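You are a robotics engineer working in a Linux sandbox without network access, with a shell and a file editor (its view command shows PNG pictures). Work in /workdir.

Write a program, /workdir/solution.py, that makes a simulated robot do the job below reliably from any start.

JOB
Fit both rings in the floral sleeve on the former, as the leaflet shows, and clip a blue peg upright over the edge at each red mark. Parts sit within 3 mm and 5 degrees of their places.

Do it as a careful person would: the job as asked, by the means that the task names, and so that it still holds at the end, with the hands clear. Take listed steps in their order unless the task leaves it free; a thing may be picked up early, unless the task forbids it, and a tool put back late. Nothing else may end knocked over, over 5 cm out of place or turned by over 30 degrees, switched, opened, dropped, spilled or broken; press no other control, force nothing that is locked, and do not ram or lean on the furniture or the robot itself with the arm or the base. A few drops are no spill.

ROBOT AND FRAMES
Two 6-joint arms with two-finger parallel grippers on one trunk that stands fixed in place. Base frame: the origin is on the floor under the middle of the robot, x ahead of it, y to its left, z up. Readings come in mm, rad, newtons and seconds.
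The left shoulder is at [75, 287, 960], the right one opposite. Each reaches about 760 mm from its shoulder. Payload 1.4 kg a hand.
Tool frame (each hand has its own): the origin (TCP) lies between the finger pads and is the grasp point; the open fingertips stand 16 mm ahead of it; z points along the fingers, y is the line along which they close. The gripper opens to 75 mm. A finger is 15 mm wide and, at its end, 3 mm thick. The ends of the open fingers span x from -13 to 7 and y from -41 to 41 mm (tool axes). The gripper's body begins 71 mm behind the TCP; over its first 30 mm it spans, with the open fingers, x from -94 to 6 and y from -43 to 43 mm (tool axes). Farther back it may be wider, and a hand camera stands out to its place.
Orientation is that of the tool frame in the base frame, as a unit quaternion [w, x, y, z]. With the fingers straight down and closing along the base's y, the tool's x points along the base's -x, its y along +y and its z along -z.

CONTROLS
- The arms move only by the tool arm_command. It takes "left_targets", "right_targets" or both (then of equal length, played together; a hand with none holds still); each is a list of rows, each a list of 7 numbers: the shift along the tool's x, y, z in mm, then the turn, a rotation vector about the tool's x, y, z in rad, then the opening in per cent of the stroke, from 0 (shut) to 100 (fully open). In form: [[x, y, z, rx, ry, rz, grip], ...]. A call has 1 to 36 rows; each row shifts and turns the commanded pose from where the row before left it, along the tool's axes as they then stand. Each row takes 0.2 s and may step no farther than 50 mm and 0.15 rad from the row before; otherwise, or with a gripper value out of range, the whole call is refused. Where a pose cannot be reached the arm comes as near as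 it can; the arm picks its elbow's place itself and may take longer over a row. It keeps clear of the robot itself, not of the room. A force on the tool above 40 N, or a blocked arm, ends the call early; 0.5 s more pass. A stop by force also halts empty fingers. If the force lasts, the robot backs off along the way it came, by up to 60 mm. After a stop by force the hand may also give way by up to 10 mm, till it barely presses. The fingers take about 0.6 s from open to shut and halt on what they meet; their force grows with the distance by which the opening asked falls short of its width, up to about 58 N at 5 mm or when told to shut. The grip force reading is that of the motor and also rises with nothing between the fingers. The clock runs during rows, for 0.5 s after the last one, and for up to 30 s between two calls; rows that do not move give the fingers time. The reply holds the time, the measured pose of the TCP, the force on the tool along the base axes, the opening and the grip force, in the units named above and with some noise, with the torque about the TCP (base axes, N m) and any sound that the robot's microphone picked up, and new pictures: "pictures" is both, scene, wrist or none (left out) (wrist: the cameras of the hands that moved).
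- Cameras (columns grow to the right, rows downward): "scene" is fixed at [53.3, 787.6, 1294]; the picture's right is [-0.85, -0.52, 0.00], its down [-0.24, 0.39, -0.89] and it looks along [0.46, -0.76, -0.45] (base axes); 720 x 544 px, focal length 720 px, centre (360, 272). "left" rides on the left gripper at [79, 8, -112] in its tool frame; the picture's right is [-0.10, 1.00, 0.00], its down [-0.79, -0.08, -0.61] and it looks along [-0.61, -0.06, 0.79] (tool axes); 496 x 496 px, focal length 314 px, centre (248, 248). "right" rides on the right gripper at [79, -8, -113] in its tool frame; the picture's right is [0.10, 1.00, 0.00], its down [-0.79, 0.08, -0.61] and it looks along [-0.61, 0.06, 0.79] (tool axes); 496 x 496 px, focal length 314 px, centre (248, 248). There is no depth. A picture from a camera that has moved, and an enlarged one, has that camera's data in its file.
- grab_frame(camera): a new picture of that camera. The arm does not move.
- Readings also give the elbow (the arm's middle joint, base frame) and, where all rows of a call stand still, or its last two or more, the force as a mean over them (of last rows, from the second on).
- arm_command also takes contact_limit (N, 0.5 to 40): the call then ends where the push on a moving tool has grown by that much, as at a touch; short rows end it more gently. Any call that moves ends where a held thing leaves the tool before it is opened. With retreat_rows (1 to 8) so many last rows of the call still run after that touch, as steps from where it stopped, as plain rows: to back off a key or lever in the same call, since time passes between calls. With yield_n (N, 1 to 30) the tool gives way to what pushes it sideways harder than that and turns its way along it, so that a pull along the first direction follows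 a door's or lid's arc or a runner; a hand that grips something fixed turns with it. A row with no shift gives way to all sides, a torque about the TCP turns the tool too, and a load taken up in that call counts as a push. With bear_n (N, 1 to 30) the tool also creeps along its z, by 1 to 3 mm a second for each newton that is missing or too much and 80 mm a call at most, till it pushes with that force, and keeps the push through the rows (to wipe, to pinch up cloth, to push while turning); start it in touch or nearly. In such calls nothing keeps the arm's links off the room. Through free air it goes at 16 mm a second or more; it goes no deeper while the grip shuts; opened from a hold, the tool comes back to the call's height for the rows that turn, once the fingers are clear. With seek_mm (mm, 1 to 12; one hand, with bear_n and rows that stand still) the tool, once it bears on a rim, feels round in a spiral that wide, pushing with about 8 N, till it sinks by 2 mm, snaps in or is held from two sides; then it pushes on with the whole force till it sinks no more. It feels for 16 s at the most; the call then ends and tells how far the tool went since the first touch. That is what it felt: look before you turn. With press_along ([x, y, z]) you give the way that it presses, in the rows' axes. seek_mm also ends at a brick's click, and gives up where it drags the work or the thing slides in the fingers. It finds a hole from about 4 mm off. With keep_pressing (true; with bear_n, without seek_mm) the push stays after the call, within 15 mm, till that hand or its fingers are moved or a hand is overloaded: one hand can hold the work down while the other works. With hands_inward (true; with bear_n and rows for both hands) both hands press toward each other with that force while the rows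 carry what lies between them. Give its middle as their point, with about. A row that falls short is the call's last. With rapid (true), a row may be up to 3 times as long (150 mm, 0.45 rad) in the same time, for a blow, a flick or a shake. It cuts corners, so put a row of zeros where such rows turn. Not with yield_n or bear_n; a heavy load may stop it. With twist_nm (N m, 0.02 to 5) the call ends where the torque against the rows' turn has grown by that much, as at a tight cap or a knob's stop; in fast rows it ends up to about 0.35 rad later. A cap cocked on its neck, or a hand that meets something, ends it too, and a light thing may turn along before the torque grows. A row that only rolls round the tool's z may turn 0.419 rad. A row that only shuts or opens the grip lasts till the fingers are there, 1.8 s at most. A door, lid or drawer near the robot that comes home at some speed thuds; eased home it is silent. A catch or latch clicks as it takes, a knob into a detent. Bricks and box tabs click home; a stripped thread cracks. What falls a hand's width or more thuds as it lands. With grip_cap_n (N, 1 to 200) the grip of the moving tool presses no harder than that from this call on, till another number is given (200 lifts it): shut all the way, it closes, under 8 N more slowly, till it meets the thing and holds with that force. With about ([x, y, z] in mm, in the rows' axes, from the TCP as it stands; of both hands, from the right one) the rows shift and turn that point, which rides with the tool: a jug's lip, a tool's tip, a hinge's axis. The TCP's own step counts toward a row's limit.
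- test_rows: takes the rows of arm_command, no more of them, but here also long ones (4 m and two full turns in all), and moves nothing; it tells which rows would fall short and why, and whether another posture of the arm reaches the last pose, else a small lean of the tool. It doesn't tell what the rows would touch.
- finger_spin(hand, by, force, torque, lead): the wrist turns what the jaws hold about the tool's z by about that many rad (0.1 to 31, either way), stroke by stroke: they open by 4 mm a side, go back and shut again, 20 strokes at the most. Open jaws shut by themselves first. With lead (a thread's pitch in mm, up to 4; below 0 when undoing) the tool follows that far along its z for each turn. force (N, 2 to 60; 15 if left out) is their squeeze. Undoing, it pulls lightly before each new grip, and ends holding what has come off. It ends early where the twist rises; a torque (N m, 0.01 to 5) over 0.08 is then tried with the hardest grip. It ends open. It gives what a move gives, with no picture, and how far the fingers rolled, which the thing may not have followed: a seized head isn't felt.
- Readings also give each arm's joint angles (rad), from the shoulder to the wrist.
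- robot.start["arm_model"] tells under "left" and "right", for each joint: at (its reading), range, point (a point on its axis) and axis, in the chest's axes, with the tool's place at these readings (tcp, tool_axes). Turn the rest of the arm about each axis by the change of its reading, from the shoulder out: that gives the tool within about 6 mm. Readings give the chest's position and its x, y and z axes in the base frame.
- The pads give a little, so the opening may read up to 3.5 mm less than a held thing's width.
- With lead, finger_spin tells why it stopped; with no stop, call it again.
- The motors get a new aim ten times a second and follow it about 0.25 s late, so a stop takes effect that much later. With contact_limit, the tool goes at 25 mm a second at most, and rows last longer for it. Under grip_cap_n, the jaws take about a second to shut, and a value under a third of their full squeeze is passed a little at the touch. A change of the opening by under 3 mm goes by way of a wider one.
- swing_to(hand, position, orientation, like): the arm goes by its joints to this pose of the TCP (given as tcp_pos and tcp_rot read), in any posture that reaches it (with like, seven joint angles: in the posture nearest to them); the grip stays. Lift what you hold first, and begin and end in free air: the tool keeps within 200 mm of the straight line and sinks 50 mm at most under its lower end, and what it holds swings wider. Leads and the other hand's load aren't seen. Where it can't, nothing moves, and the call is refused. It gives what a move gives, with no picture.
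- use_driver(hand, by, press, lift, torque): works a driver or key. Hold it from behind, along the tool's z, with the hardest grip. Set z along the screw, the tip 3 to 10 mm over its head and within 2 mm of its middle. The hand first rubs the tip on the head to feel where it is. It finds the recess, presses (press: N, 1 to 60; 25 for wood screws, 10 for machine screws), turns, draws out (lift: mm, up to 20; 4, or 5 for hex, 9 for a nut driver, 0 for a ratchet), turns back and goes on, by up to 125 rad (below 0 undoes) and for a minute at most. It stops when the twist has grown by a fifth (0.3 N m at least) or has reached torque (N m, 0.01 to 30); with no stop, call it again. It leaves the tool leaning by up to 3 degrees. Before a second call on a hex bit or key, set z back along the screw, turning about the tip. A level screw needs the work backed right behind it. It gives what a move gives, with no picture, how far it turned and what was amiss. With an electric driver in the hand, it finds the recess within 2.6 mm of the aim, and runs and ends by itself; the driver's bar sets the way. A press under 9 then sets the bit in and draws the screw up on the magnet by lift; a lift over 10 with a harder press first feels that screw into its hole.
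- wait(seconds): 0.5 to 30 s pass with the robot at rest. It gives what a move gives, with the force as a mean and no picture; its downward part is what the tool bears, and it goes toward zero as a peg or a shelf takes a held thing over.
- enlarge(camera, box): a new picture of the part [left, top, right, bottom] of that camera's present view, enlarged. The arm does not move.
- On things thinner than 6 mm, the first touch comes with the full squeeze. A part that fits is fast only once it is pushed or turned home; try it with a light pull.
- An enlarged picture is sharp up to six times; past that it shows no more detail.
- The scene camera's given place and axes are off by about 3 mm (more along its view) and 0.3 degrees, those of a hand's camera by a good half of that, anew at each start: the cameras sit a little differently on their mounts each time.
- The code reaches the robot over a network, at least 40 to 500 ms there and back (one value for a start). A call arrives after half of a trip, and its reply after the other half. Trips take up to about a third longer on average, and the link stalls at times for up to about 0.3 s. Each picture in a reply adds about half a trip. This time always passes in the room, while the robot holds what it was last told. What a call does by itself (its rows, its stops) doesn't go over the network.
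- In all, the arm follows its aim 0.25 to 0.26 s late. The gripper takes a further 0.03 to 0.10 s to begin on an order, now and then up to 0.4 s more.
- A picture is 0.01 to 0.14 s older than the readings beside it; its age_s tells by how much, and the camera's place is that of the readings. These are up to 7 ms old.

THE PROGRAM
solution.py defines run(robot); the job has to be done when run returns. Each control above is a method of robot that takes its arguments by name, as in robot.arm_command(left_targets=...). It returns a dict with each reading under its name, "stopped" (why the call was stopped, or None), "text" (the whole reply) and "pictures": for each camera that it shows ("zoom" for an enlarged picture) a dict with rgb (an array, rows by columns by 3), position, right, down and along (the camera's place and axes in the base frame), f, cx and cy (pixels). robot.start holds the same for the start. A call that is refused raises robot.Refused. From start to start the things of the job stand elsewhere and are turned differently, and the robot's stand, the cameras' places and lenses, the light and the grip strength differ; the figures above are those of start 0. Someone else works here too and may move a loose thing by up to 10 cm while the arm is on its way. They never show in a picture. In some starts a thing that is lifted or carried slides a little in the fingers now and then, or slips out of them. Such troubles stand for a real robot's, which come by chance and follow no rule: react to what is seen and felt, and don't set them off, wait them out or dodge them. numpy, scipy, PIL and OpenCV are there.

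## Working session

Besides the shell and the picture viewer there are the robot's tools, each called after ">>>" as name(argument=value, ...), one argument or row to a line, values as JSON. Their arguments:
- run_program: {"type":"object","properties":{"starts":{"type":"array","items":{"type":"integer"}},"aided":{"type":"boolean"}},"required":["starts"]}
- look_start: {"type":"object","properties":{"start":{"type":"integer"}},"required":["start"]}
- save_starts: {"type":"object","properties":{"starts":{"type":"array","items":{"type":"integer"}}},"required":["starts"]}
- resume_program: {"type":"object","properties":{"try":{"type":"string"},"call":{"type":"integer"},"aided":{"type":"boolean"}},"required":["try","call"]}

Start 0 reads:
time_s: 0.0
left_tcp_pos: [252.8, 99.5, 1013.2]
left_tcp_rot: [-0.002, 0.002, 1.0, -0.004]
left_contact_force: [-0.7, 0.9, -0.2]
left_ft_torque: [-0.01, 0.03, 0.03]
left_grip_width: 74.6
left_finger_force: 0.0
left_joint angles: [0.698, 0.15, 0.0, 1.532, 1.456, 1.562, 0.695]
left_elbow: [105.8, 261.4, 1220.8]
right_tcp_pos: [252.4, -473.7, 978.2]
right_tcp_rot: [-0.003, 0.001, 1.0, -0.004]
right_contact_force: [-0.2, 0.7, -0.3]
right_ft_torque: [-0.01, 0.0, 0.01]
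right_grip_width: 75.1
right_finger_force: 0.0
right_joint angles: [-0.627, 0.082, 0.0, 1.749, 1.312, 1.581, -0.627]
right_elbow: [95.3, -322.7, 1221.6]
chest position: [0.1, 0.2, 959.9]
chest axes: [[1.0, -0.0004, 0.0], [0.0004, 1.0, 0.0], [0.0, 0.0, 1.0]]
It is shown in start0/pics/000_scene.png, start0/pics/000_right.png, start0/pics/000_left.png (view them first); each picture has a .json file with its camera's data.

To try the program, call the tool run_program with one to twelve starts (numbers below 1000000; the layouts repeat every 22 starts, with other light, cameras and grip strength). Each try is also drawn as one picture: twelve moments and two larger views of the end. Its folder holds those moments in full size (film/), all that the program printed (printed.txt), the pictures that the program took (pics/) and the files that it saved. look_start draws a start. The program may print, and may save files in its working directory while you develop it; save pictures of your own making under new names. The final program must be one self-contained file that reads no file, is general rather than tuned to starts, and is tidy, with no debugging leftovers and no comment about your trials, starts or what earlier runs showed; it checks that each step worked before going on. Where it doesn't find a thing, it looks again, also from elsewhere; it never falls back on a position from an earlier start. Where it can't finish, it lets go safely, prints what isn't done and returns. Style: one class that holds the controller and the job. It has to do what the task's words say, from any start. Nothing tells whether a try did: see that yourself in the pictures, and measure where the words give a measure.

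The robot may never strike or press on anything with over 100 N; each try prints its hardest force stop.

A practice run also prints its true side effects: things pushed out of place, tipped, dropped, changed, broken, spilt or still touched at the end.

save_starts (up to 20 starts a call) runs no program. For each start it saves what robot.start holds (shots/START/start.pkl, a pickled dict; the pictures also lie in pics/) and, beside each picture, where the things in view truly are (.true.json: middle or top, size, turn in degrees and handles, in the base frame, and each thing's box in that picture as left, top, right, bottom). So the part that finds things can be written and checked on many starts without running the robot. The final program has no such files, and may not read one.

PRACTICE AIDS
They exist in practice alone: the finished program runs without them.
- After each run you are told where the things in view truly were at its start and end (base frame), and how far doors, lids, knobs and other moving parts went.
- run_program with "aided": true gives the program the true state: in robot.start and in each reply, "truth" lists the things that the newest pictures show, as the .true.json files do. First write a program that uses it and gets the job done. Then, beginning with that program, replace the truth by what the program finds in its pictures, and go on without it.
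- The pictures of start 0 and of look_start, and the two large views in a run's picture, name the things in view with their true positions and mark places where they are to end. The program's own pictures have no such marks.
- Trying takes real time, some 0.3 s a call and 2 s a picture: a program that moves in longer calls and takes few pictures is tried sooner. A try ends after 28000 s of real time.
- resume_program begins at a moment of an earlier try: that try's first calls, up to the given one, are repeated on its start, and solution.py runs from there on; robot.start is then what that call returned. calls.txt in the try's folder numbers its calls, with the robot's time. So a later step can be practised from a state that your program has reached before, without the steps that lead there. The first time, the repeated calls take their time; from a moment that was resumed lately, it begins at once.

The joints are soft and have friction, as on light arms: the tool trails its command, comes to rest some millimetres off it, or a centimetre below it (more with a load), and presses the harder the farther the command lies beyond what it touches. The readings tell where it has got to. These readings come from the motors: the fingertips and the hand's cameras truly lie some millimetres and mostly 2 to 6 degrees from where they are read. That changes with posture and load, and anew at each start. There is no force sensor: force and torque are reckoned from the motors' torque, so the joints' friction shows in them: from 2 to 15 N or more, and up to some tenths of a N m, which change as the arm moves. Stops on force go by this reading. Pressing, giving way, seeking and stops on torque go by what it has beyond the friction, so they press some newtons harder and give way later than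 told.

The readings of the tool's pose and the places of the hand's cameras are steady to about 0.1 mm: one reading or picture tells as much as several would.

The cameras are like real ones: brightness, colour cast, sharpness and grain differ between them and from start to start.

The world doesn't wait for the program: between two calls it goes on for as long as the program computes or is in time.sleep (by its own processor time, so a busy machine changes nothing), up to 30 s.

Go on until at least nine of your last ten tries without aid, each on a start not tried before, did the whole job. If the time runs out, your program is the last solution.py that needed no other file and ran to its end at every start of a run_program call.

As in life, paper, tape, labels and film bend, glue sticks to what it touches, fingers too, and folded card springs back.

```bash
cd /workdir; ls -laR . | head -50; cat start0/pics/*.json; nproc; free -g; python3 -c "import cv2, numpy, scipy; print(cv2.__version__, numpy.__version__, scipy.__version__)"
```

```text
.:
total 16
drwxr-xr-x  4 agent agent 4096 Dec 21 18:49 .
drwxr-xr-x 22 root  root  4096 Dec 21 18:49 ..
drwxr-xr-x  2 agent agent 4096 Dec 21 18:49 pics
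drwxr-xr-x  3 agent agent 4096 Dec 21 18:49 start0

./pics:
total 8
drwxr-xr-x 2 agent agent 4096 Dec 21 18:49 .
drwxr-xr-x 4 agent agent 4096 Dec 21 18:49 ..

./start0:
total 12
drwxr-xr-x 3 agent agent 4096 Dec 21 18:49 .
drwxr-xr-x 4 agent agent 4096 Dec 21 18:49 ..
drwxr-xr-x 2 agent agent 4096 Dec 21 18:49 pics

./start0/pics:
total 1148
drwxr-xr-x 2 agent agent   4096 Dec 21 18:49 .
drwxr-xr-x 3 agent agent   4096 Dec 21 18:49 ..
-rw-r--r-- 1 agent agent    196 Jan  1  1970 000_left.json
-rw-r--r-- 1 agent agent 302941 Jan  1  1970 000_left.png
-rw-r--r-- 1 agent agent    198 Jan  1  1970 000_right.json
-rw-r--r-- 1 agent agent 295576 Jan  1  1970 000_right.png
-rw-r--r-- 1 agent agent    196 Jan  1  1970 000_scene.json
-rw-r--r-- 1 agent agent 549216 Jan  1  1970 000_scene.png
{"position": [173.2, 108.9, 1125.5], "right": [0.102, 0.9948, -0.0081], "down": [0.7884, -0.0759, 0.6105], "along": [0.6066, -0.0687, -0.792], "f": 313.7, "cx": 248.0, "cy": 248.0, "age_s": 0.046}{"position": [174.5, -478.4, 1090.3], "right": [-0.0957, 0.9954, -0.0054], "down": [0.7907, 0.0793, 0.6071], "along": [0.6048, 0.0537, -0.7946], "f": 313.7, "cx": 248.0, "cy": 248.0, "age_s": 0.047}{"position": [53.3, 787.6, 1294.0], "right": [-0.8537, -0.5208, 0.0], "down": [-0.2369, 0.3884, -0.8905], "along": [0.4638, -0.7602, -0.4549], "f": 719.9, "cx": 360.0, "cy": 272.0, "age_s": 0.079}2
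               total        used        free      shared  buff/cache   available
Mem:               3           0           3           0           0           3
Swap:              0           0           0
4.12.0 2.3.5 1.16.1
```

View /workdir/start0/pics/000_scene.png

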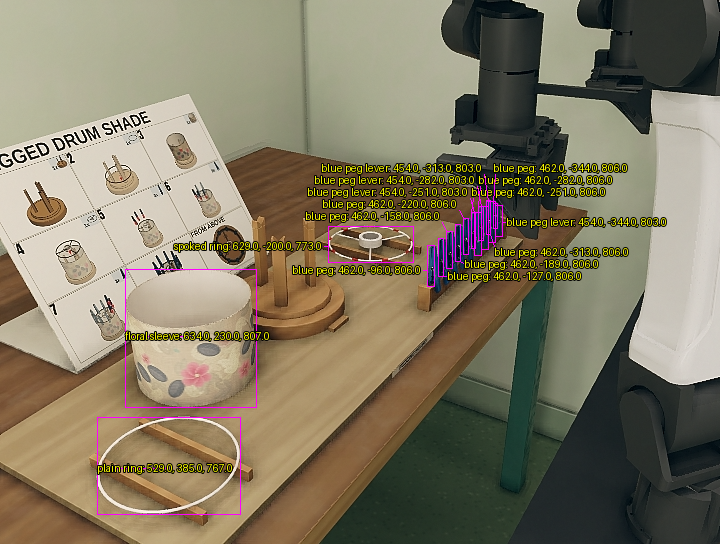

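View /workdir/start0/pics/000_right.png

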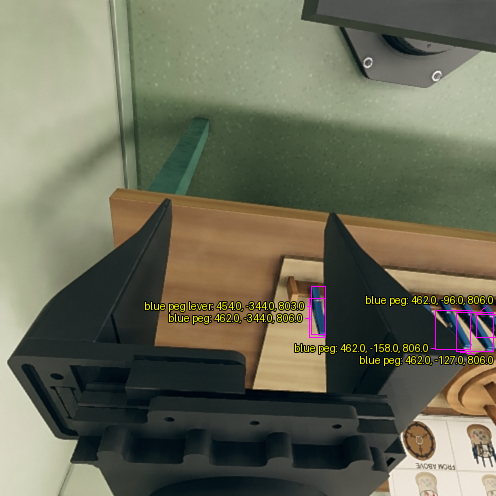

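View /workdir/start0/pics/000_left.png

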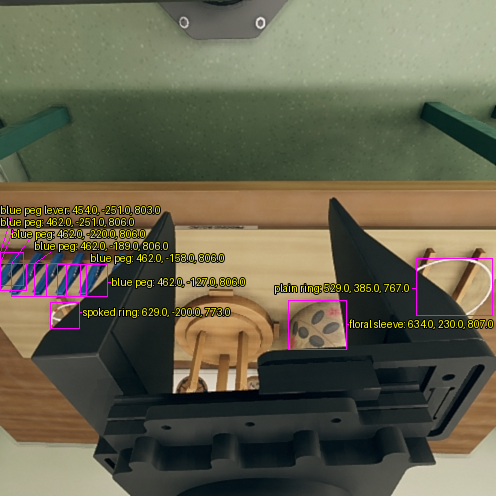

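>>> save_starts(
  starts=[0,1,2,3,4,5,6,7,8,9,10,11,12,13,14,15,16,17,18,19],
)

```text
shots/0: start.pkl, pics/000_scene.true.json, pics/000_right.true.json, pics/000_left.true.json
shots/1: start.pkl, pics/000_scene.true.json, pics/000_right.true.json, pics/000_left.true.json
shots/2: start.pkl, pics/000_scene.true.json, pics/000_right.true.json, pics/000_left.true.json
shots/3: start.pkl, pics/000_scene.true.json, pics/000_right.true.json, pics/000_left.true.json
shots/4: start.pkl, pics/000_scene.true.json, pics/000_right.true.json, pics/000_left.true.json
shots/5: start.pkl, pics/000_scene.true.json, pics/000_right.true.json, pics/000_left.true.json
shots/6: start.pkl, pics/000_scene.true.json, pics/000_right.true.json, pics/000_left.true.json
shots/7: start.pkl, pics/000_scene.true.json, pics/000_right.true.json, pics/000_left.true.json
shots/8: start.pkl, pics/000_scene.true.json, pics/000_right.true.json, pics/000_left.true.json
shots/9: start.pkl, pics/000_scene.true.json, pics/000_right.true.json, pics/000_left.true.json
shots/10: start.pkl, pics/000_scene.true.json, pics/000_right.true.json, pics/000_left.true.json
shots/11: start.pkl, pics/000_scene.true.json, pics/000_right.true.json, pics/000_left.true.json
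shots/12: start.pkl, pics/000_scene.true.json, pics/000_right.true.json, pics/000_left.true.json
shots/13: start.pkl, pics/000_scene.true.json, pics/000_right.true.json, pics/000_left.true.json
shots/14: start.pkl, pics/000_scene.true.json, pics/000_right.true.json, pics/000_left.true.json
shots/15: start.pkl, pics/000_scene.true.json, pics/000_right.true.json, pics/000_left.true.json
shots/16: start.pkl, pics/000_scene.true.json, pics/000_right.true.json, pics/000_left.true.json
shots/17: start.pkl, pics/000_scene.true.json, pics/000_right.true.json, pics/000_left.true.json
shots/18: start.pkl, pics/000_scene.true.json, pics/000_right.true.json, pics/000_left.true.json
shots/19: start.pkl, pics/000_scene.true.json, pics/000_right.true.json, pics/000_left.true.json
```

```bash
cd /workdir; ls shots shots/0 shots/0/pics; cat shots/0/pics/*scene*.true.json; python3 -c "
import pickle
d=pickle.load(open('shots/0/start.pkl','rb'))
for k,v in d.items():
    if k!='pictures': print(k,':',v)
"
```

```text
shots:
0
1
10
11
12
13
14
15
16
17
18
19
2
3
4
5
6
7
8
9

shots/0:
pics
start.pkl

shots/0/pics:
000_left.json
000_left.png
000_left.true.json
000_right.json
000_right.png
000_right.true.json
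000_scene.json
000_scene.png
000_scene.true.json
{"time_s": 0.0, "things": [{"name": "plain ring", "centre": [529.0, 385.0, 767.0], "size": [146.0, 146.0, 3.0], "yaw": -90.0, "tilt": 0, "foot_top_z": [766.0, 769.0], "box": [97, 417, 240, 514]}, {"name": "floral sleeve", "centre": [634.0, 230.0, 807.0], "size": [150.0, 150.0, 110.0], "yaw": -90.0, "tilt": 0, "foot_top_z": [752.0, 862.0], "box": [125, 269, 256, 407]}, {"name": "spoked ring", "centre": [629.0, -200.0, 773.0], "size": [146.0, 146.0, 14.0], "yaw": -90.0, "tilt": 0, "foot_top_z": [766.0, 780.0], "box": [328, 226, 413, 262]}, {"name": "blue peg", "centre": [462.0, -96.0, 806.0], "size": [73.0, 6.0, 9.0], "yaw": 0.0, "tilt": 90, "foot_top_z": [769.0, 842.0], "box": [427, 245, 434, 286]}, {"name": "blue peg", "centre": [462.0, -127.0, 806.0], "size": [73.0, 6.0, 9.0], "yaw": 0.0, "tilt": 90, "foot_top_z": [769.0, 842.0], "box": [438, 238, 443, 276]}, {"name": "blue peg", "centre": [462.0, -158.0, 806.0], "size": [73.0, 6.0, 9.0], "yaw": 0.0, "tilt": 90, "foot_top_z": [769.0, 842.0], "box": [446, 231, 452, 268]}, {"name": "blue peg", "centre": [462.0, -189.0, 806.0], "size": [73.0, 6.0, 9.0], "yaw": 0.0, "tilt": 90, "foot_top_z": [769.0, 842.0], "box": [455, 224, 460, 261]}, {"name": "blue peg", "centre": [462.0, -220.0, 806.0], "size": [73.0, 6.0, 9.0], "yaw": 0.0, "tilt": 90, "foot_top_z": [769.0, 842.0], "box": [463, 218, 468, 254]}, {"name": "blue peg", "centre": [462.0, -251.0, 806.0], "size": [73.0, 6.0, 9.0], "yaw": 0.0, "tilt": 90, "foot_top_z": [769.0, 842.0], "box": [471, 212, 475, 248]}, {"name": "blue peg", "centre": [462.0, -282.0, 806.0], "size": [73.0, 6.0, 9.0], "yaw": 0.0, "tilt": 90, "foot_top_z": [769.0, 842.0], "box": [478, 206, 483, 240]}, {"name": "blue peg", "centre": [462.0, -313.0, 806.0],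 "size": [73.0, 6.0, 9.0], "yaw": 0.0, "tilt": 90, "foot_top_z": [769.0, 842.0], "box": [486, 200, 490, 234]}, {"name": "blue peg", "centre": [462.0, -344.0, 806.0], "size": [73.0, 6.0, 9.0], "yaw": 0.0, "tilt": 90, "foot_top_z": [769.0, 842.0], "box": [493, 203, 497, 228]}, {"name": "blue peg lever", "centre": [454.0, -344.0, 803.0], "moves": "turns", "axis": [0.0, 1.0, 0.0], "pivot": [459.0, -344.0, 809.0], "now": 9.7, "shut_open": [0.0, 15.0], "box": [495, 205, 502, 236]}, {"name": "blue peg lever", "centre": [454.0, -313.0, 803.0], "moves": "turns", "axis": [0.0, 1.0, 0.0], "pivot": [459.0, -313.0, 809.0], "now": 9.7, "shut_open": [0.0, 15.0], "box": [488, 201, 495, 242]}, {"name": "blue peg lever", "centre": [454.0, -282.0, 803.0], "moves": "turns", "axis": [0.0, 1.0, 0.0], "pivot": [459.0, -282.0, 809.0], "now": 9.7, "shut_open": [0.0, 15.0], "box": [481, 206, 488, 249]}, {"name": "blue peg lever", "centre": [454.0, -251.0, 803.0], "moves": "turns", "axis": [0.0, 1.0, 0.0], "pivot": [459.0, -251.0, 809.0], "now": 9.7, "shut_open": [0.0, 15.0], "box": [474, 212, 481, 255]}]}stopped : None
text : time_s: 0.0
left_tcp_pos: [252.8, 99.5, 1013.2]
left_tcp_rot: [-0.002, 0.002, 1.0, -0.004]
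left_contact_force: [-0.7, 0.9, -0.2]
left_ft_torque: [-0.01, 0.03, 0.03]
left_grip_width: 74.6
left_finger_force: 0.0
left_joint angles: [0.698, 0.15, 0.0, 1.532, 1.456, 1.562, 0.695]
left_elbow: [105.8, 261.4, 1220.8]
right_tcp_pos: [252.4, -473.7, 978.2]
right_tcp_rot: [-0.003, 0.001, 1.0, -0.004]
right_contact_force: [-0.2, 0.7, -0.3]
right_ft_torque: [-0.01, 0.0, 0.01]
right_grip_width: 75.1
right_finger_force: 0.0
right_joint angles: [-0.627, 0.082, 0.0, 1.749, 1.312, 1.581, -0.627]
right_elbow: [95.3, -322.7, 1221.6]
chest position: [0.1, 0.2, 959.9]
chest axes: [[1.0, -0.0004, 0.0], [0.0004, 1.0, 0.0], [0.0, 0.0, 1.0]]
time_s : 0.0
left_tcp_pos : [252.8, 99.5, 1013.2]
left_tcp_rot : [-0.002, 0.002, 1.0, -0.004]
left_contact_force : [-0.7, 0.9, -0.2]
left_ft_torque : [-0.01, 0.03, 0.03]
left_grip_width : 74.6
left_finger_force : 0.0
left_joint angles : [0.698, 0.15, 0.0, 1.532, 1.456, 1.562, 0.695]
left_elbow : [105.8, 261.4, 1220.8]
right_tcp_pos : [252.4, -473.7, 978.2]
right_tcp_rot : [-0.003, 0.001, 1.0, -0.004]
right_contact_force : [-0.2, 0.7, -0.3]
right_ft_torque : [-0.01, 0.0, 0.01]
right_grip_width : 75.1
right_finger_force : 0.0
right_joint angles : [-0.627, 0.082, 0.0, 1.749, 1.312, 1.581, -0.627]
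right_elbow : [95.3, -322.7, 1221.6]
chest position : [0.1, 0.2, 959.9]
chest axes : [[1.0, -0.0004, 0.0], [0.0004, 1.0, 0.0], [0.0, 0.0, 1.0]]
arm_model : {'left': {'at': [0.69778, 0.14975, 0.0, 1.53292, 1.45543, 1.56155, 0.69412], 'range': [[-2.58309, 3.01942], [-1.53589, 2.05949], [0.0, 0.0], [0.03491, 3.05433], [-1.53589, 1.53589], [0.03491, 3.10669], [-2.05949, 2.05949]], 'point': [[60.0, 300.0, -40.9], [75.3, 287.1, 0.0], [75.3, 287.1, 0.0], [105.5, 261.8, 261.0], [297.2, 101.1, 293.3], [327.6, 75.6, 219.5], [297.3, 100.6, 184.0]], 'axis': [[0.0, 0.0, -1.0], [0.6425, 0.7662, 0.0], [0.0, 0.0, 0.0], [0.6425, 0.7662, 0.0], [0.6425, 0.7662, 0.0], [0.7662, -0.6425, 0.0035], [0.0033, 0.0093, 1.0]], 'slides': [False, False, False, False, False, False, False], 'tcp': [252.8, 99.6, 53.2], 'tool_axes': [[-1.0, 0.0036, 0.0032], [0.0036, 1.0, -0.0093], [-0.0033, -0.0093, -1.0]]}, 'right': {'at': [-0.62745, 0.08116, 0.0, 1.74865, 1.31196, 1.58074, -0.62657], 'range': [[-2.58309, 3.01942], [-1.53589, 2.05949], [0.0, 0.0], [0.03491, 3.05433], [-1.53589, 1.53589], [0.03491, 3.10669], [-2.05949, 2.05949]], 'point': [[60.0, -300.0, -40.9], [76.2, -311.7, 0.0], [76.2, -311.7, 0.0], [93.5, -324.3, 263.1], [297.7, -472.3, 258.4], [329.7, -495.5, 184.3], [297.5, -472.6, 149.1]], 'axis': [[0.0, 0.0, 1.0], [0.587, 0.8096, 0.0], [0.0, 0.0, 0.0], [0.587, 0.8096, 0.0], [0.587, 0.8096, 0.0], [-0.8096, 0.587, 0.0003], [-0.006, -0.0079, -1.0]], 'slides': [False, False, False, False, False, False, False], 'tcp': [252.7, -473.6, 18.3], 'tool_axes': [[-1.0, 0.0008, 0.006], [0.0008, 1.0, -0.0079], [-0.006, -0.0079, -1.0]]}}
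```

```bash
cd /workdir; cat > /workdir/summ.py <<'E'
import json,pickle,glob
for s in range(22):
    try: d=pickle.load(open(f'shots/{s}/start.pkl','rb'))
    except: continue
    th={}
    for c in ['scene','left','right']:
        for t in json.load(open(f'shots/{s}/pics/000_{c}.true.json'))['things']:
            th[(t['name'],tuple(t['centre']))]=t
    print(s,'L',d['left_tcp_pos'],'R',d['right_tcp_pos'],'chest',d['chest position'], 'scene',d['pictures']['scene']['position'], d['pictures']['scene']['along'],d['pictures']['scene']['f'],d['pictures']['left']['f'])
    pegs=[t for k,t in th.items() if k[0]=='blue peg']
    for k,t in th.items():
        if 'peg' not in k[0]: print('    ',k[0],t['centre'],t.get('size'),t.get('yaw'),t.get('foot_top_z'))
    print('     pegs',len(pegs),pegs[0]['centre'],pegs[-1]['centre'],pegs[0]['yaw'],pegs[0]['size'],pegs[0]['foot_top_z'], set(k[0] for k in th if 'peg' in k[0]))
E
python3 summ.py; python3 -c "
from PIL import Image
im=Image.new('RGB',(720*3,544*3))
for i in range(9):
    im.paste(Image.open(f'shots/{i}/pics/000_scene.png'),((i%3)*720,(i//3)*544))
im.save('m0.png')
"
```

```text
0 L [252.8, 99.5, 1013.2] R [252.4, -473.7, 978.2] chest [0.1, 0.2, 959.9] scene [  53.3  787.6 1294. ] [ 0.4638 -0.7602 -0.4549] 719.9 313.7
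     plain ring [529.0, 385.0, 767.0] [146.0, 146.0, 3.0] -90.0 [766.0, 769.0]
     floral sleeve [634.0, 230.0, 807.0] [150.0, 150.0, 110.0] -90.0 [752.0, 862.0]
     spoked ring [629.0, -200.0, 773.0] [146.0, 146.0, 14.0] -90.0 [766.0, 780.0]
     pegs 9 [462.0, -96.0, 806.0] [462.0, -344.0, 806.0] 0.0 [73.0, 6.0, 9.0] [769.0, 842.0] {'blue peg lever', 'blue peg'}
1 L [271.0, 38.4, 982.4] R [221.7, -509.6, 980.9] chest [-0.0, -0.1, 960.0] scene [  60.1  766.4 1108.7] [ 0.5098 -0.8273 -0.236 ] 714.6 313.7
     plain ring [579.0, 285.0, 767.0] [146.0, 146.0, 3.0] -90.0 [766.0, 769.0]
     floral sleeve [684.0, 130.0, 807.0] [150.0, 150.0, 110.0] -90.0 [752.0, 862.0]
     spoked ring [679.0, -300.0, 773.0] [146.0, 146.0, 14.0] -90.0 [766.0, 780.0]
     pegs 9 [512.0, -196.0, 806.0] [512.0, -444.0, 806.0] 0.0 [73.0, 6.0, 9.0] [769.0, 842.0] {'blue peg lever', 'blue peg'}
2 L [269.4, 50.7, 982.2] R [237.2, -494.8, 980.6] chest [0.2, 0.0, 960.0] scene [ 118.6  845.1 1082.5] [ 0.4178 -0.8801 -0.2256] 747.3 313.7
     plain ring [529.0, 335.0, 767.0] [146.0, 146.0, 3.0] -90.0 [766.0, 769.0]
     floral sleeve [634.0, 180.0, 807.0] [150.0, 150.0, 110.0] -90.0 [752.0, 862.0]
     spoked ring [629.0, -250.0, 773.0] [146.0, 146.0, 14.0] -90.0 [766.0, 780.0]
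     pegs 9 [462.0, -146.0, 806.0] [462.0, -394.0, 806.0] 0.0 [73.0, 6.0, 9.0] [769.0, 842.0] {'blue peg lever', 'blue peg'}
3 L [271.4, -3.1, 983.3] R [296.1, -336.3, 1003.7] chest [-0.0, 0.0, 960.2] scene [-686.7 1146.2 1243. ] [ 0.6344 -0.7478 -0.1959] 747.3 313.7
     plain ring [429.0, 235.0, 767.0] [146.0, 146.0, 3.0] -90.0 [766.0, 769.0]
     floral sleeve [534.0, 80.0, 807.0] [150.0, 150.0, 110.0] -90.0 [752.0, 862.0]
     spoked ring [529.0, -350.0, 773.0] [146.0, 146.0, 14.0] -90.0 [766.0, 780.0]
     pegs 9 [362.0, -246.0, 806.0] [362.0, -494.0, 806.0] 0.0 [73.0, 6.0, 9.0] [769.0, 842.0] {'blue peg lever', 'blue peg'}
4 L [271.7, 31.8, 982.3] R [216.8, -509.9, 980.6] chest [-0.0, 0.1, 959.9] scene [  86.2 1121.4 1342.1] [ 0.3737 -0.8557 -0.3579] 747.3 313.7
     plain ring [529.0, 285.0, 767.0] [146.0, 146.0, 3.0] -90.0 [766.0, 769.0]
     floral sleeve [634.0, 130.0, 807.0] [150.0, 150.0, 110.0] -90.0 [752.0, 862.0]
     spoked ring [629.0, -300.0, 773.0] [146.0, 146.0, 14.0] -90.0 [766.0, 780.0]
     pegs 7 [462.0, -196.0, 806.0] [462.0, -444.0, 806.0] 0.0 [73.0, 6.0, 9.0] [769.0, 842.0] {'blue peg lever', 'blue peg'}
5 L [273.7, 18.1, 982.5] R [216.7, -509.8, 982.7] chest [0.1, 0.3, 960.0] scene [  99.5 1091.8 1397.2] [ 0.3628 -0.8384 -0.4068] 747.3 313.7
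     plain ring [529.0, 285.0, 767.0] [146.0, 146.0, 3.0] -90.0 [766.0, 769.0]
     floral sleeve [634.0, 130.0, 807.0] [150.0, 150.0, 110.0] -90.0 [752.0, 862.0]
     spoked ring [629.0, -300.0, 773.0] [146.0, 146.0, 14.0] -90.0 [766.0, 780.0]
     pegs 9 [462.0, -196.0, 806.0] [462.0, -444.0, 806.0] 0.0 [73.0, 6.0, 9.0] [769.0, 842.0] {'blue peg lever', 'blue peg'}
6 L [270.2, 45.7, 982.1] R [219.4, -509.8, 979.6] chest [-0.2, -0.2, 960.2] scene [-484.1  732.1 1273. ] [ 0.7528 -0.5942 -0.2831] 747.3 313.7
     plain ring [529.0, 285.0, 767.0] [146.0, 146.0, 3.0] -90.0 [766.0, 769.0]
     floral sleeve [634.0, 130.0, 807.0] [150.0, 150.0, 110.0] -90.0 [752.0, 862.0]
     spoked ring [629.0, -300.0, 773.0] [146.0, 146.0, 14.0] -90.0 [766.0, 780.0]
     pegs 9 [462.0, -196.0, 806.0] [462.0, -444.0, 806.0] 0.0 [73.0, 6.0, 9.0] [769.0, 842.0] {'blue peg lever', 'blue peg'}
7 L [310.0, 120.2, 982.0] R [253.5, -475.1, 982.4] chest [-0.1, -0.1, 960.0] scene [ 720.1  924.3 1327.3] [-0.2091 -0.8381 -0.5038] 600.1 313.7
     plain ring [529.0, 385.0, 767.0] [146.0, 146.0, 3.0] -90.0 [766.0, 769.0]
     floral sleeve [634.0, 230.0, 807.0] [150.0, 150.0, 110.0] -90.0 [752.0, 862.0]
     spoked ring [629.0, -200.0, 773.0] [146.0, 146.0, 14.0] -90.0 [766.0, 780.0]
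     pegs 9 [462.0, -96.0, 806.0] [462.0, -344.0, 806.0] 0.0 [73.0, 6.0, 9.0] [769.0, 842.0] {'blue peg lever', 'blue peg'}
8 L [270.4, 41.0, 982.2] R [222.6, -506.0, 980.3] chest [-0.2, 0.1, 959.9] scene [ 363.   -81.7 1911.3] [ 0.1203  0.0409 -0.9919] 619.6 313.7
     plain ring [579.0, 285.0, 767.0] [146.0, 146.0, 3.0] -90.0 [766.0, 769.0]
     floral sleeve [678.0, 117.0, 807.0] [150.0, 150.0, 110.0] -90.0 [752.0, 862.0]
     spoked ring [679.0, -300.0, 773.0] [146.0, 146.0, 14.0] -90.0 [766.0, 780.0]
     pegs 8 [512.0, -227.0, 806.0] [512.0, -444.0, 806.0] 0.0 [73.0, 6.0, 9.0] [769.0, 842.0] {'blue peg lever', 'blue peg'}
9 L [270.9, 26.4, 974.6] R [188.1, -524.2, 980.4] chest [0.1, 0.1, 960.1] scene [-813.2 1495.2 1749.6] [ 0.5813 -0.7148 -0.3888] 747.3 313.7
     plain ring [479.0, 235.0, 767.0] [146.0, 146.0, 3.0] -90.0 [766.0, 769.0]
     floral sleeve [584.0, 80.0, 807.0] [150.0, 150.0, 110.0] -90.0 [752.0, 862.0]
     spoked ring [579.0, -350.0, 773.0] [146.0, 146.0, 14.0] -90.0 [766.0, 780.0]
     pegs 7 [412.0, -246.0, 806.0] [412.0, -494.0, 806.0] 0.0 [73.0, 6.0, 9.0] [769.0, 842.0] {'blue peg lever', 'blue peg'}
10 L [274.1, 4.7, 982.6] R [178.6, -531.0, 1003.0] chest [0.2, -0.1, 960.0] scene [  23.6  724.6 1080.4] [ 0.4367 -0.8694 -0.231 ] 708.6 313.7
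     plain ring [429.0, 235.0, 767.0] [146.0, 146.0, 3.0] -90.0 [766.0, 769.0]
     floral sleeve [534.0, 80.0, 807.0] [150.0, 150.0, 110.0] -90.0 [752.0, 862.0]
     spoked ring [529.0, -350.0, 773.0] [146.0, 146.0, 14.0] -90.0 [766.0, 780.0]
     pegs 9 [362.0, -246.0, 806.0] [362.0, -494.0, 806.0] 0.0 [73.0, 6.0, 9.0] [769.0, 842.0] {'blue peg lever', 'blue peg'}
11 L [313.5, 110.7, 982.3] R [252.0, -470.3, 1019.6] chest [-0.1, -0.1, 959.9] scene [-227.2 1529.5 1313.1] [ 0.425  -0.8716 -0.2442] 747.3 313.7
     plain ring [579.0, 385.0, 767.0] [146.0, 146.0, 3.0] -90.0 [766.0, 769.0]
     floral sleeve [684.0, 230.0, 807.0] [150.0, 150.0, 110.0] -90.0 [752.0, 862.0]
     spoked ring [679.0, -200.0, 773.0] [146.0, 146.0, 14.0] -90.0 [766.0, 780.0]
     pegs 9 [512.0, -96.0, 806.0] [512.0, -344.0, 806.0] 0.0 [73.0, 6.0, 9.0] [769.0, 842.0] {'blue peg lever', 'blue peg'}
12 L [313.6, 112.3, 982.0] R [253.6, -472.8, 1006.6] chest [-0.1, -0.1, 960.0] scene [ 126.5  861.1 1219.8] [ 0.4465 -0.8147 -0.37  ] 747.3 313.7
     plain ring [579.0, 385.0, 767.0] [146.0, 146.0, 3.0] -90.0 [766.0, 769.0]
     floral sleeve [684.0, 230.0, 807.0] [150.0, 150.0, 110.0] -90.0 [752.0, 862.0]
     spoked ring [679.0, -200.0, 773.0] [146.0, 146.0, 14.0] -90.0 [766.0, 780.0]
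     pegs 9 [512.0, -96.0, 806.0] [512.0, -344.0, 806.0] 0.0 [73.0, 6.0, 9.0] [769.0, 842.0] {'blue peg lever', 'blue peg'}
13 L [271.6, 39.2, 982.3] R [218.3, -509.3, 980.9] chest [0.2, 0.1, 959.9] scene [ 182.2  792.9 1257.5] [ 0.3602 -0.8359 -0.4141] 714.6 313.7
     plain ring [529.0, 285.0, 767.0] [146.0, 146.0, 3.0] -90.0 [766.0, 769.0]
     floral sleeve [710.0, 136.0, 807.0] [150.0, 150.0, 110.0] 165.0 [752.0, 862.0]
     spoked ring [629.0, -300.0, 773.0] [146.0, 146.0, 14.0] -90.0 [766.0, 780.0]
     pegs 9 [462.0, -196.0, 806.0] [462.0, -444.0, 806.0] 0.0 [73.0, 6.0, 9.0] [769.0, 842.0] {'blue peg lever', 'blue peg'}
14 L [272.7, 20.0, 982.5] R [202.1, -515.9, 1002.4] chest [0.1, 0.0, 960.1] scene [  73.6 -909.1 1304.3] [ 0.4686  0.7704 -0.4323] 747.3 313.7
     plain ring [579.0, 235.0, 767.0] [146.0, 146.0, 3.0] -90.0 [766.0, 769.0]
     floral sleeve [684.0, 80.0, 807.0] [150.0, 150.0, 110.0] -90.0 [752.0, 862.0]
     spoked ring [679.0, -350.0, 773.0] [146.0, 146.0, 14.0] -90.0 [766.0, 780.0]
     pegs 9 [512.0, -246.0, 806.0] [512.0, -494.0, 806.0] 0.0 [73.0, 6.0, 9.0] [769.0, 842.0] {'blue peg lever', 'blue peg'}
15 L [269.4, 46.7, 981.9] R [235.2, -492.0, 979.4] chest [0.1, -0.1, 959.9] scene [ -64.8  710.1 1189.2] [ 0.584  -0.7423 -0.3285] 641.4 313.7
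     plain ring [529.0, 335.0, 767.0] [146.0, 146.0, 3.0] -90.0 [766.0, 769.0]
     floral sleeve [634.0, 180.0, 807.0] [150.0, 150.0, 110.0] -90.0 [752.0, 862.0]
     spoked ring [629.0, -250.0, 773.0] [146.0, 146.0, 14.0] -90.0 [766.0, 780.0]
     pegs 9 [462.0, -146.0, 806.0] [462.0, -394.0, 806.0] 0.0 [73.0, 6.0, 9.0] [769.0, 842.0] {'blue peg lever', 'blue peg'}
16 L [265.0, 69.7, 981.7] R [255.2, -474.7, 980.1] chest [0.0, -0.0, 959.9] scene [-356.8 1432.8 1359.5] [ 0.5171 -0.8117 -0.2716] 747.3 313.7
     plain ring [579.0, 385.0, 767.0] [146.0, 146.0, 3.0] -90.0 [766.0, 769.0]
     floral sleeve [779.0, 231.0, 807.0] [150.0, 150.0, 110.0] -98.0 [752.0, 862.0]
     spoked ring [679.0, -200.0, 773.0] [146.0, 146.0, 14.0] -90.0 [766.0, 780.0]
     pegs 9 [512.0, -96.0, 806.0] [512.0, -344.0, 806.0] 0.0 [73.0, 6.0, 9.0] [769.0, 842.0] {'blue peg lever', 'blue peg'}
17 L [271.8, -15.6, 983.6] R [179.8, -529.8, 980.6] chest [0.1, -0.1, 960.1] scene [-776.3 1561.7 1744.4] [ 0.5545 -0.7375 -0.3856] 747.3 313.7
     plain ring [429.0, 235.0, 767.0] [146.0, 146.0, 3.0] -90.0 [766.0, 769.0]
     floral sleeve [534.0, 80.0, 807.0] [150.0, 150.0, 110.0] -90.0 [752.0, 862.0]
     spoked ring [529.0, -350.0, 773.0] [146.0, 146.0, 14.0] -90.0 [766.0, 780.0]
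     pegs 9 [362.0, -246.0, 806.0] [362.0, -494.0, 806.0] 0.0 [73.0, 6.0, 9.0] [769.0, 842.0] {'blue peg lever', 'blue peg'}
18 L [264.7, 69.7, 981.8] R [222.2, -507.1, 980.4] chest [0.1, 0.0, 959.9] scene [ 206.3   45.9 1867.4] [ 0.2712 -0.1746 -0.9466] 567.3 313.7
     plain ring [579.0, 285.0, 767.0] [146.0, 146.0, 3.0] -90.0 [766.0, 769.0]
     floral sleeve [754.0, 175.0, 807.0] [150.0, 150.0, 110.0] 81.0 [752.0, 862.0]
     spoked ring [679.0, -300.0, 773.0] [146.0, 146.0, 14.0] -90.0 [766.0, 780.0]
     pegs 9 [512.0, -196.0, 806.0] [512.0, -444.0, 806.0] 0.0 [73.0, 6.0, 9.0] [769.0, 842.0] {'blue peg lever', 'blue peg'}
19 L [265.7, 67.1, 982.0] R [218.0, -509.6, 981.5] chest [0.0, 0.0, 960.2] scene [ 281.6 -210.  1885.8] [ 0.1593  0.1347 -0.978 ] 465.5 313.7
     plain ring [529.0, 285.0, 767.0] [146.0, 146.0, 3.0] -90.0 [766.0, 769.0]
     floral sleeve [634.0, 130.0, 807.0] [150.0, 150.0, 110.0] -90.0 [752.0, 862.0]
     spoked ring [629.0, -300.0, 773.0] [146.0, 146.0, 14.0] -90.0 [766.0, 780.0]
     pegs 7 [462.0, -196.0, 806.0] [462.0, -444.0, 806.0] 0.0 [73.0, 6.0, 9.0] [769.0, 842.0] {'blue peg lever', 'blue peg'}
```

View /workdir/m0.png

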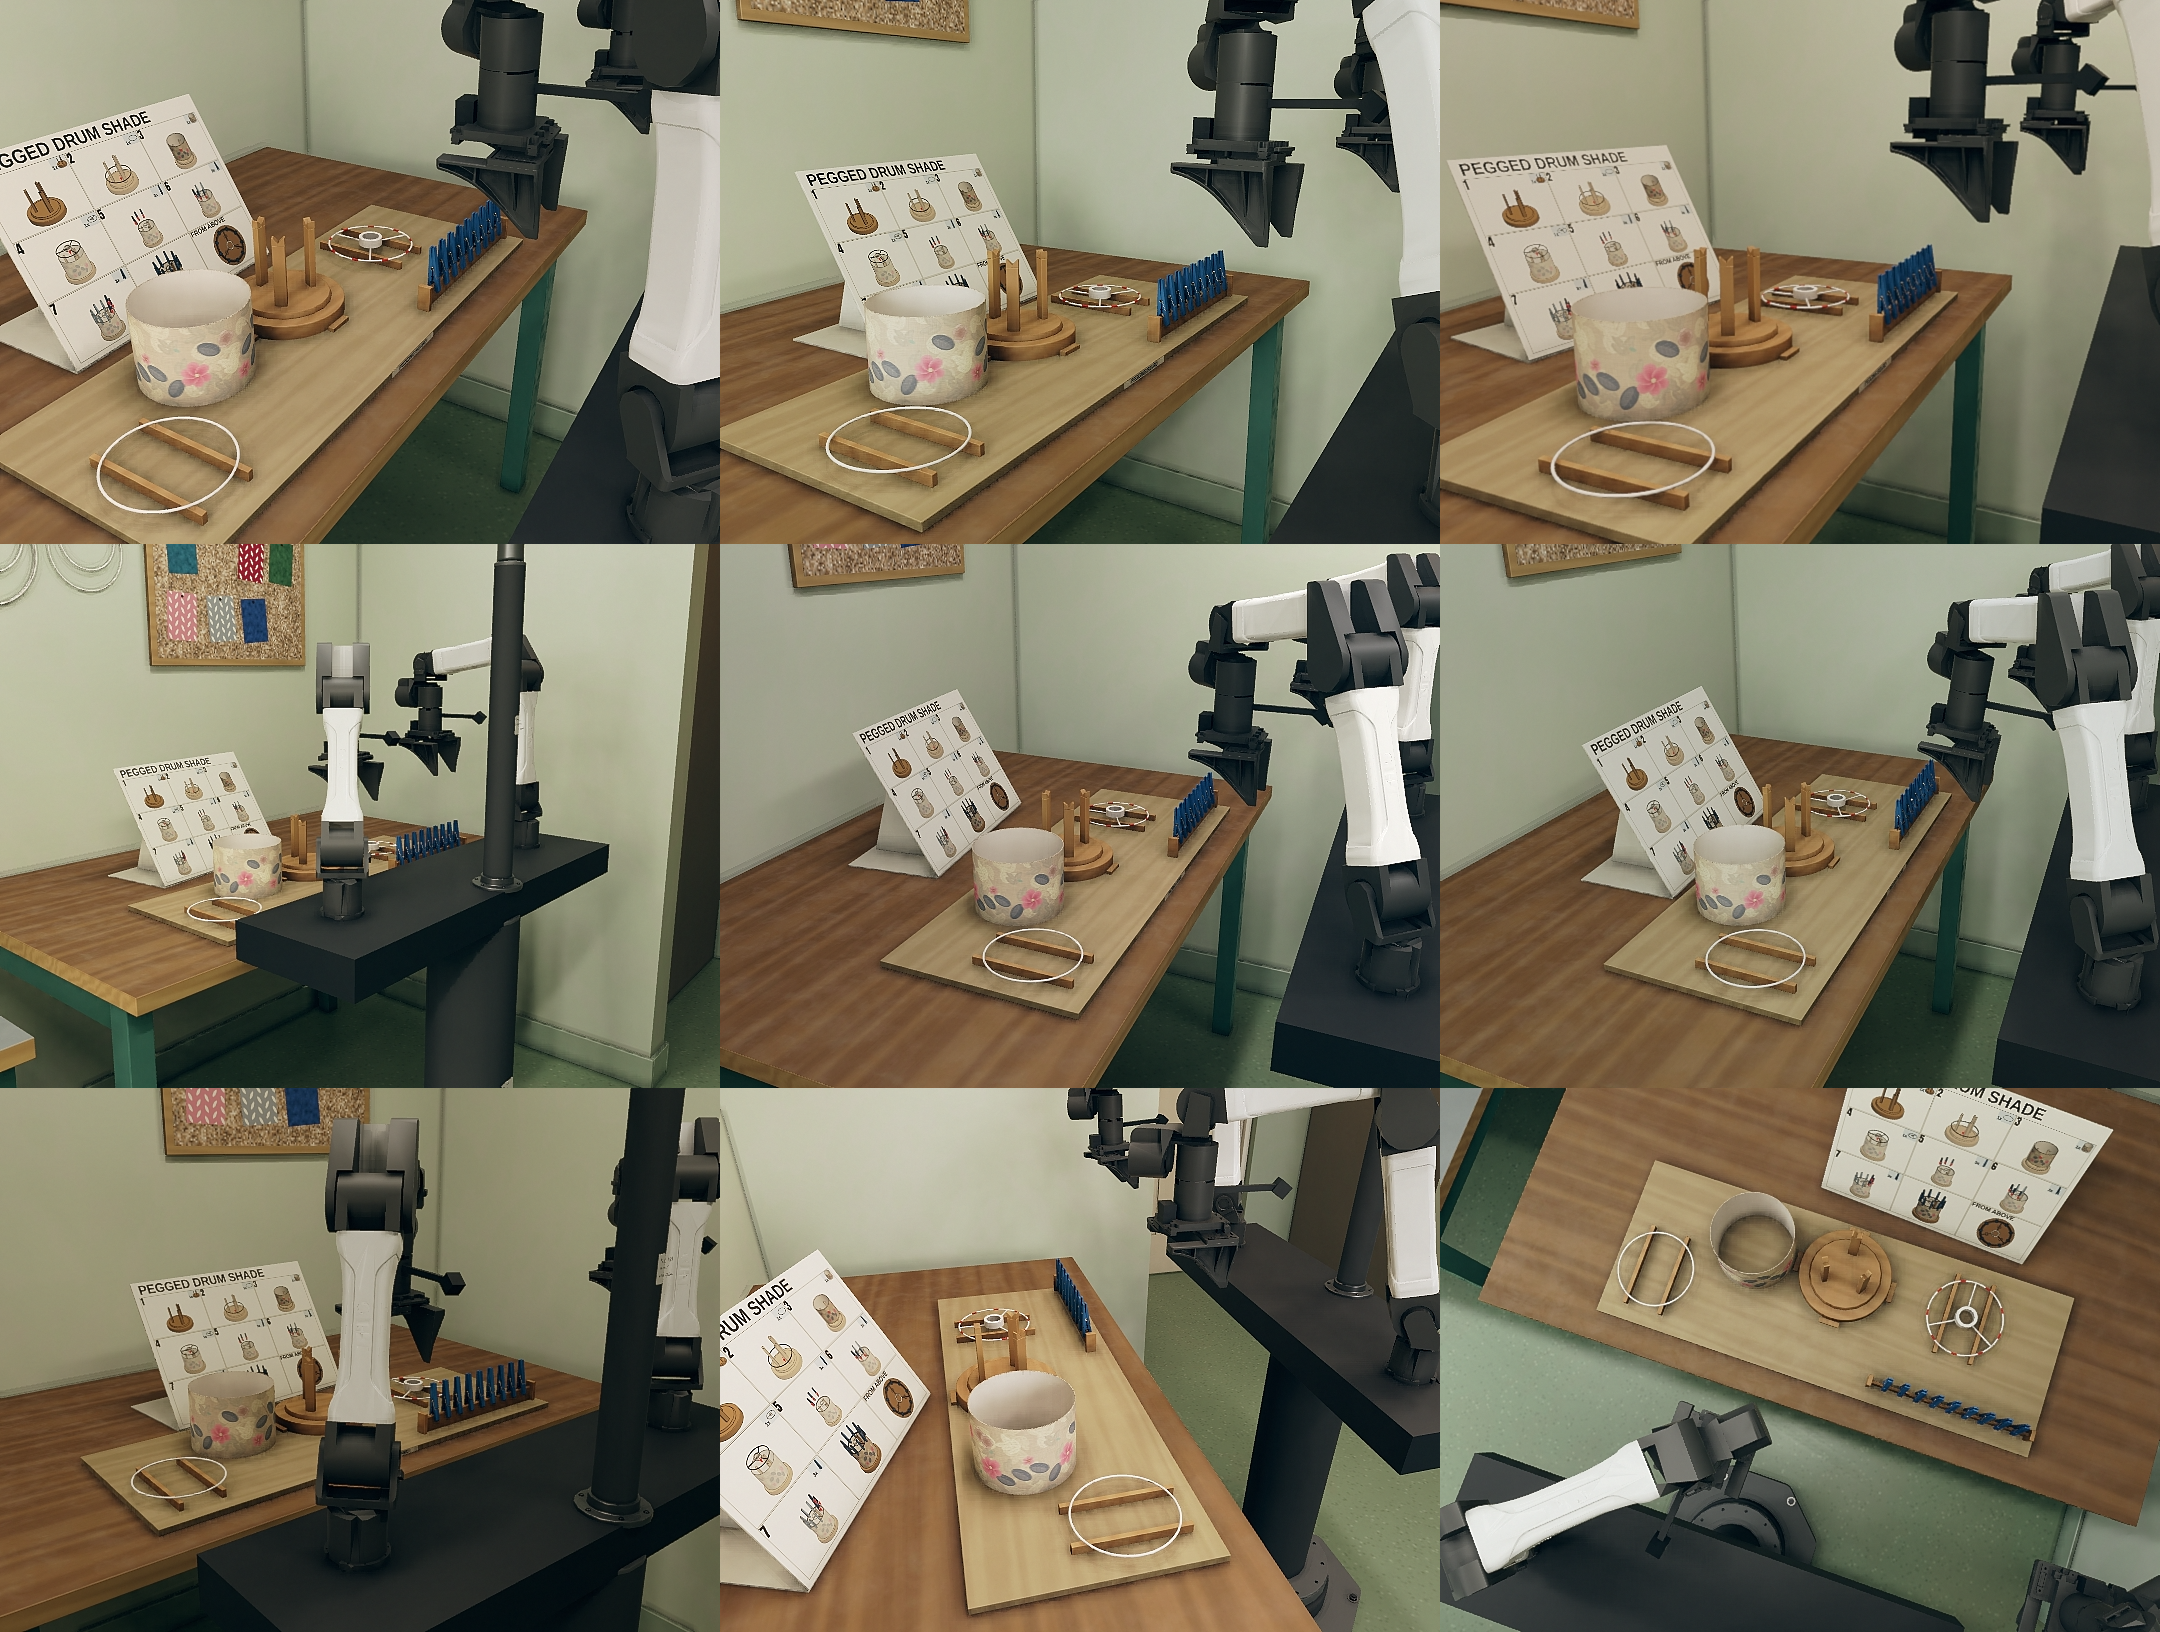

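```bash
cd /workdir; cat > solution.py <<'E'
import numpy as np
from PIL import Image
def run(robot):
    p=robot.start['pictures']['scene']
    def box(c,r):
        d=np.array(c)-p['position']; z=d@p['along']
        u=p['cx']+p['f']*(d@p['right'])/z; v=p['cy']+p['f']*(d@p['down'])/z; s=p['f']*r/z
        return [int(max(0,u-s)),int(max(0,v-s)),int(min(720,u+s)),int(min(544,v+s))]
    t={x['name']:x for x in robot.start['truth']}
    o=np.array(t['spoked ring']['centre'])
    for n,c,r in [('spoked',o,90),('former',o+[0,230,30],110),('pegs',o+[-167,80,30],60),('leaf',o+[230,220,130],210),('leaf2',o+[200,140,70],100),('leaf3',o+[200,280,70],100)]:
        b=box(c,r)
        z=robot.enlarge(camera='scene',box=b)['pictures']['zoom']
        print(n,b,z['rgb'].shape,z['f'],z['cx'],z['cy'],z['along'])
E
```

```text
(no output)
```

>>> run_program(
  starts=[18,2],
  aided=true,
)

```text
start 18: the program ran to its end; ended at 4 s after 6 calls; force stops 0; side effects: none; picture: runs/002_start18/film.png
truly, at the start (base frame, mm): plain ring middle [579.0, 285.0, 767.0], turned -90.0 degrees; floral sleeve middle [754.0, 175.0, 807.0], turned 81.0 degrees; spoked ring middle [679.0, -300.0, 773.0], turned -90.0 degrees; blue peg middle [512.0, -196.0, 806.0], turned 0.0 degrees; blue peg middle [512.0, -227.0, 806.0], turned 0.0 degrees; blue peg middle [512.0, -258.0, 806.0], turned 0.0 degrees; blue peg middle [512.0, -289.0, 806.0], turned 0.0 degrees; blue peg middle [512.0, -320.0, 806.0], turned 0.0 degrees; blue peg middle [512.0, -351.0, 806.0], turned 0.0 degrees; blue peg middle [512.0, -382.0, 806.0], turned 0.0 degrees; blue peg middle [512.0, -413.0, 806.0], turned 0.0 degrees; blue peg middle [512.0, -444.0, 806.0], turned 0.0 degrees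; blue peg lever middle [504.0, -444.0, 803.0], turned to 9.7 degrees (shut 0.0, open 15.0); blue peg lever middle [504.0, -413.0, 803.0], turned to 9.7 degrees (shut 0.0, open 15.0); blue peg lever middle [504.0, -382.0, 803.0], turned to 9.7 degrees (shut 0.0, open 15.0); blue peg lever middle [504.0, -351.0, 803.0], turned to 9.7 degrees (shut 0.0, open 15.0)
truly, at the end (base frame, mm): plain ring middle [579.0, 285.0, 767.0], turned -90.0 degrees; floral sleeve middle [754.0, 175.0, 807.0], turned 81.0 degrees; spoked ring middle [679.0, -300.0, 773.0], turned -90.0 degrees; blue peg middle [512.0, -196.0, 806.0], turned 0.0 degrees; blue peg middle [512.0, -227.0, 806.0], turned 0.0 degrees; blue peg middle [512.0, -258.0, 806.0], turned 0.0 degrees; blue peg middle [512.0, -289.0, 806.0], turned 0.0 degrees; blue peg middle [512.0, -320.0, 806.0], turned 0.0 degrees; blue peg middle [512.0, -351.0, 806.0], turned 0.0 degrees; blue peg middle [512.0, -382.0, 806.0], turned 0.0 degrees; blue peg middle [512.0, -413.0, 806.0], turned 0.0 degrees; blue peg middle [512.0, -444.0, 806.0], turned 0.0 degrees; blue peg lever middle [504.0, -444.0, 803.0], turned to 9.7 degrees (shut 0.0, open 15.0); blue peg lever middle [504.0, -413.0, 803.0], turned to 9.7 degrees (shut 0.0, open 15.0); blue peg lever middle [504.0, -382.0, 803.0], turned to 9.7 degrees (shut 0.0, open 15.0); blue peg lever middle [504.0, -351.0, 803.0], turned to 9.7 degrees (shut 0.0, open 15.0)
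truly, parts that move: blue peg lever turns from 0 (shut) to 15 (open) degrees: 9.7 at the start, 9.7 to 9.7 on the way, 9.7 at the end; blue peg lever turns from 0 (shut) to 15 (open) degrees: 9.7 at the start, 9.7 to 9.7 on the way, 9.7 at the end; blue peg lever turns from 0 (shut) to 15 (open) degrees: 9.7 at the start, 9.7 to 9.7 on the way, 9.7 at the end; blue peg lever turns from 0 (shut) to 15 (open) degrees: 9.7 at the start, 9.7 to 9.7 on the way, 9.7 at the end
spoked [334, 137, 417, 220] (544, 720, 3) 3718.3 258.4 884.8 [ 0.2712 -0.1746 -0.9466]
former [228, 172, 336, 280] (544, 720, 3) 2857.6 752.9 503.7 [ 0.2712 -0.1746 -0.9466]
pegs [359, 223, 418, 283] (544, 720, 3) 5143.7 101.6 444.3 [ 0.2712 -0.1746 -0.9466]
leaf [115, 8, 327, 220] (544, 720, 3) 1455.8 716.7 677.4 [ 0.2712 -0.1746 -0.9466]
leaf2 [221, 75, 316, 171] (544, 720, 3) 3214.8 878.5 1116.3 [ 0.2712 -0.1746 -0.9466]
leaf3 [160, 106, 258, 204] (544, 720, 3) 3149.2 1198.2 921.5 [ 0.2712 -0.1746 -0.9466]

start 2: the program ran to its end; ended at 2 s after 6 calls; force stops 0; side effects: none; picture: runs/002_start2/film.png
truly, at the start (base frame, mm): plain ring middle [529.0, 335.0, 767.0], turned -90.0 degrees; floral sleeve middle [634.0, 180.0, 807.0], turned -90.0 degrees; spoked ring middle [629.0, -250.0, 773.0], turned -90.0 degrees; blue peg middle [462.0, -146.0, 806.0], turned 0.0 degrees; blue peg middle [462.0, -177.0, 806.0], turned 0.0 degrees; blue peg middle [462.0, -208.0, 806.0], turned 0.0 degrees; blue peg middle [462.0, -239.0, 806.0], turned 0.0 degrees; blue peg middle [462.0, -270.0, 806.0], turned 0.0 degrees; blue peg middle [462.0, -301.0, 806.0], turned 0.0 degrees; blue peg middle [462.0, -332.0, 806.0], turned 0.0 degrees; blue peg middle [462.0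, -363.0, 806.0], turned 0.0 degrees; blue peg middle [462.0, -394.0, 806.0], turned 0.0 degrees; blue peg lever middle [454.0, -394.0, 803.0], turned to 9.7 degrees (shut 0.0, open 15.0); blue peg lever middle [454.0, -363.0, 803.0], turned to 9.7 degrees (shut 0.0, open 15.0); blue peg lever middle [454.0, -332.0, 803.0], turned to 9.7 degrees (shut 0.0, open 15.0); blue peg lever middle [454.0, -146.0, 803.0], turned to 9.7 degrees (shut 0.0, open 15.0)
truly, at the end (base frame, mm): plain ring middle [529.0, 335.0, 767.0], turned -90.0 degrees; floral sleeve middle [634.0, 180.0, 807.0], turned -90.0 degrees; spoked ring middle [629.0, -250.0, 773.0], turned -90.0 degrees; blue peg middle [462.0, -146.0, 806.0], turned 0.0 degrees; blue peg middle [462.0, -177.0, 806.0], turned 0.0 degrees; blue peg middle [462.0, -208.0, 806.0], turned 0.0 degrees; blue peg middle [462.0, -239.0, 806.0], turned 0.0 degrees; blue peg middle [462.0, -270.0, 806.0], turned 0.0 degrees; blue peg middle [462.0, -301.0, 806.0], turned 0.0 degrees; blue peg middle [462.0, -332.0, 806.0], turned 0.0 degrees; blue peg middle [462.0, -363.0, 806.0], turned 0.0 degrees; blue peg middle [462.0, -394.0, 806.0], turned 0.0 degrees; blue peg lever middle [454.0, -394.0, 803.0], turned to 9.7 degrees (shut 0.0, open 15.0); blue peg lever middle [454.0, -363.0, 803.0], turned to 9.7 degrees (shut 0.0, open 15.0); blue peg lever middle [454.0, -332.0, 803.0], turned to 9.7 degrees (shut 0.0, open 15.0); blue peg lever middle [454.0, -146.0, 803.0], turned to 9.7 degrees (shut 0.0, open 15.0)
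truly, parts that move: blue peg lever turns from 0 (shut) to 15 (open) degrees: 9.7 at the start, 9.7 to 9.7 on the way, 9.7 at the end; blue peg lever turns from 0 (shut) to 15 (open) degrees: 9.7 at the start, 9.7 to 9.7 on the way, 9.7 at the end; blue peg lever turns from 0 (shut) to 15 (open) degrees: 9.7 at the start, 9.7 to 9.7 on the way, 9.7 at the end; blue peg lever turns from 0 (shut) to 15 (open) degrees: 9.7 at the start, 9.7 to 9.7 on the way, 9.7 at the end
spoked [311, 235, 419, 343] (544, 720, 3) 3764.2 334.8 186.4 [ 0.4178 -0.8801 -0.2256]
former [215, 226, 374, 384] (544, 720, 3) 2573.0 585.5 158.4 [ 0.4178 -0.8801 -0.2256]
pegs [404, 253, 485, 334] (544, 720, 3) 5019.0 -207.5 127.6 [ 0.4178 -0.8801 -0.2256]
leaf [24, 81, 304, 361] (544, 720, 3) 1451.9 699.4 371.1 [ 0.4178 -0.8801 -0.2256]
leaf2 [151, 190, 277, 315] (544, 720, 3) 3252.3 995.4 356.9 [ 0.4178 -0.8801 -0.2256]
leaf3 [85, 200, 225, 340] (544, 720, 3) 2903.8 1156.6 279.8 [ 0.4178 -0.8801 -0.2256]
```

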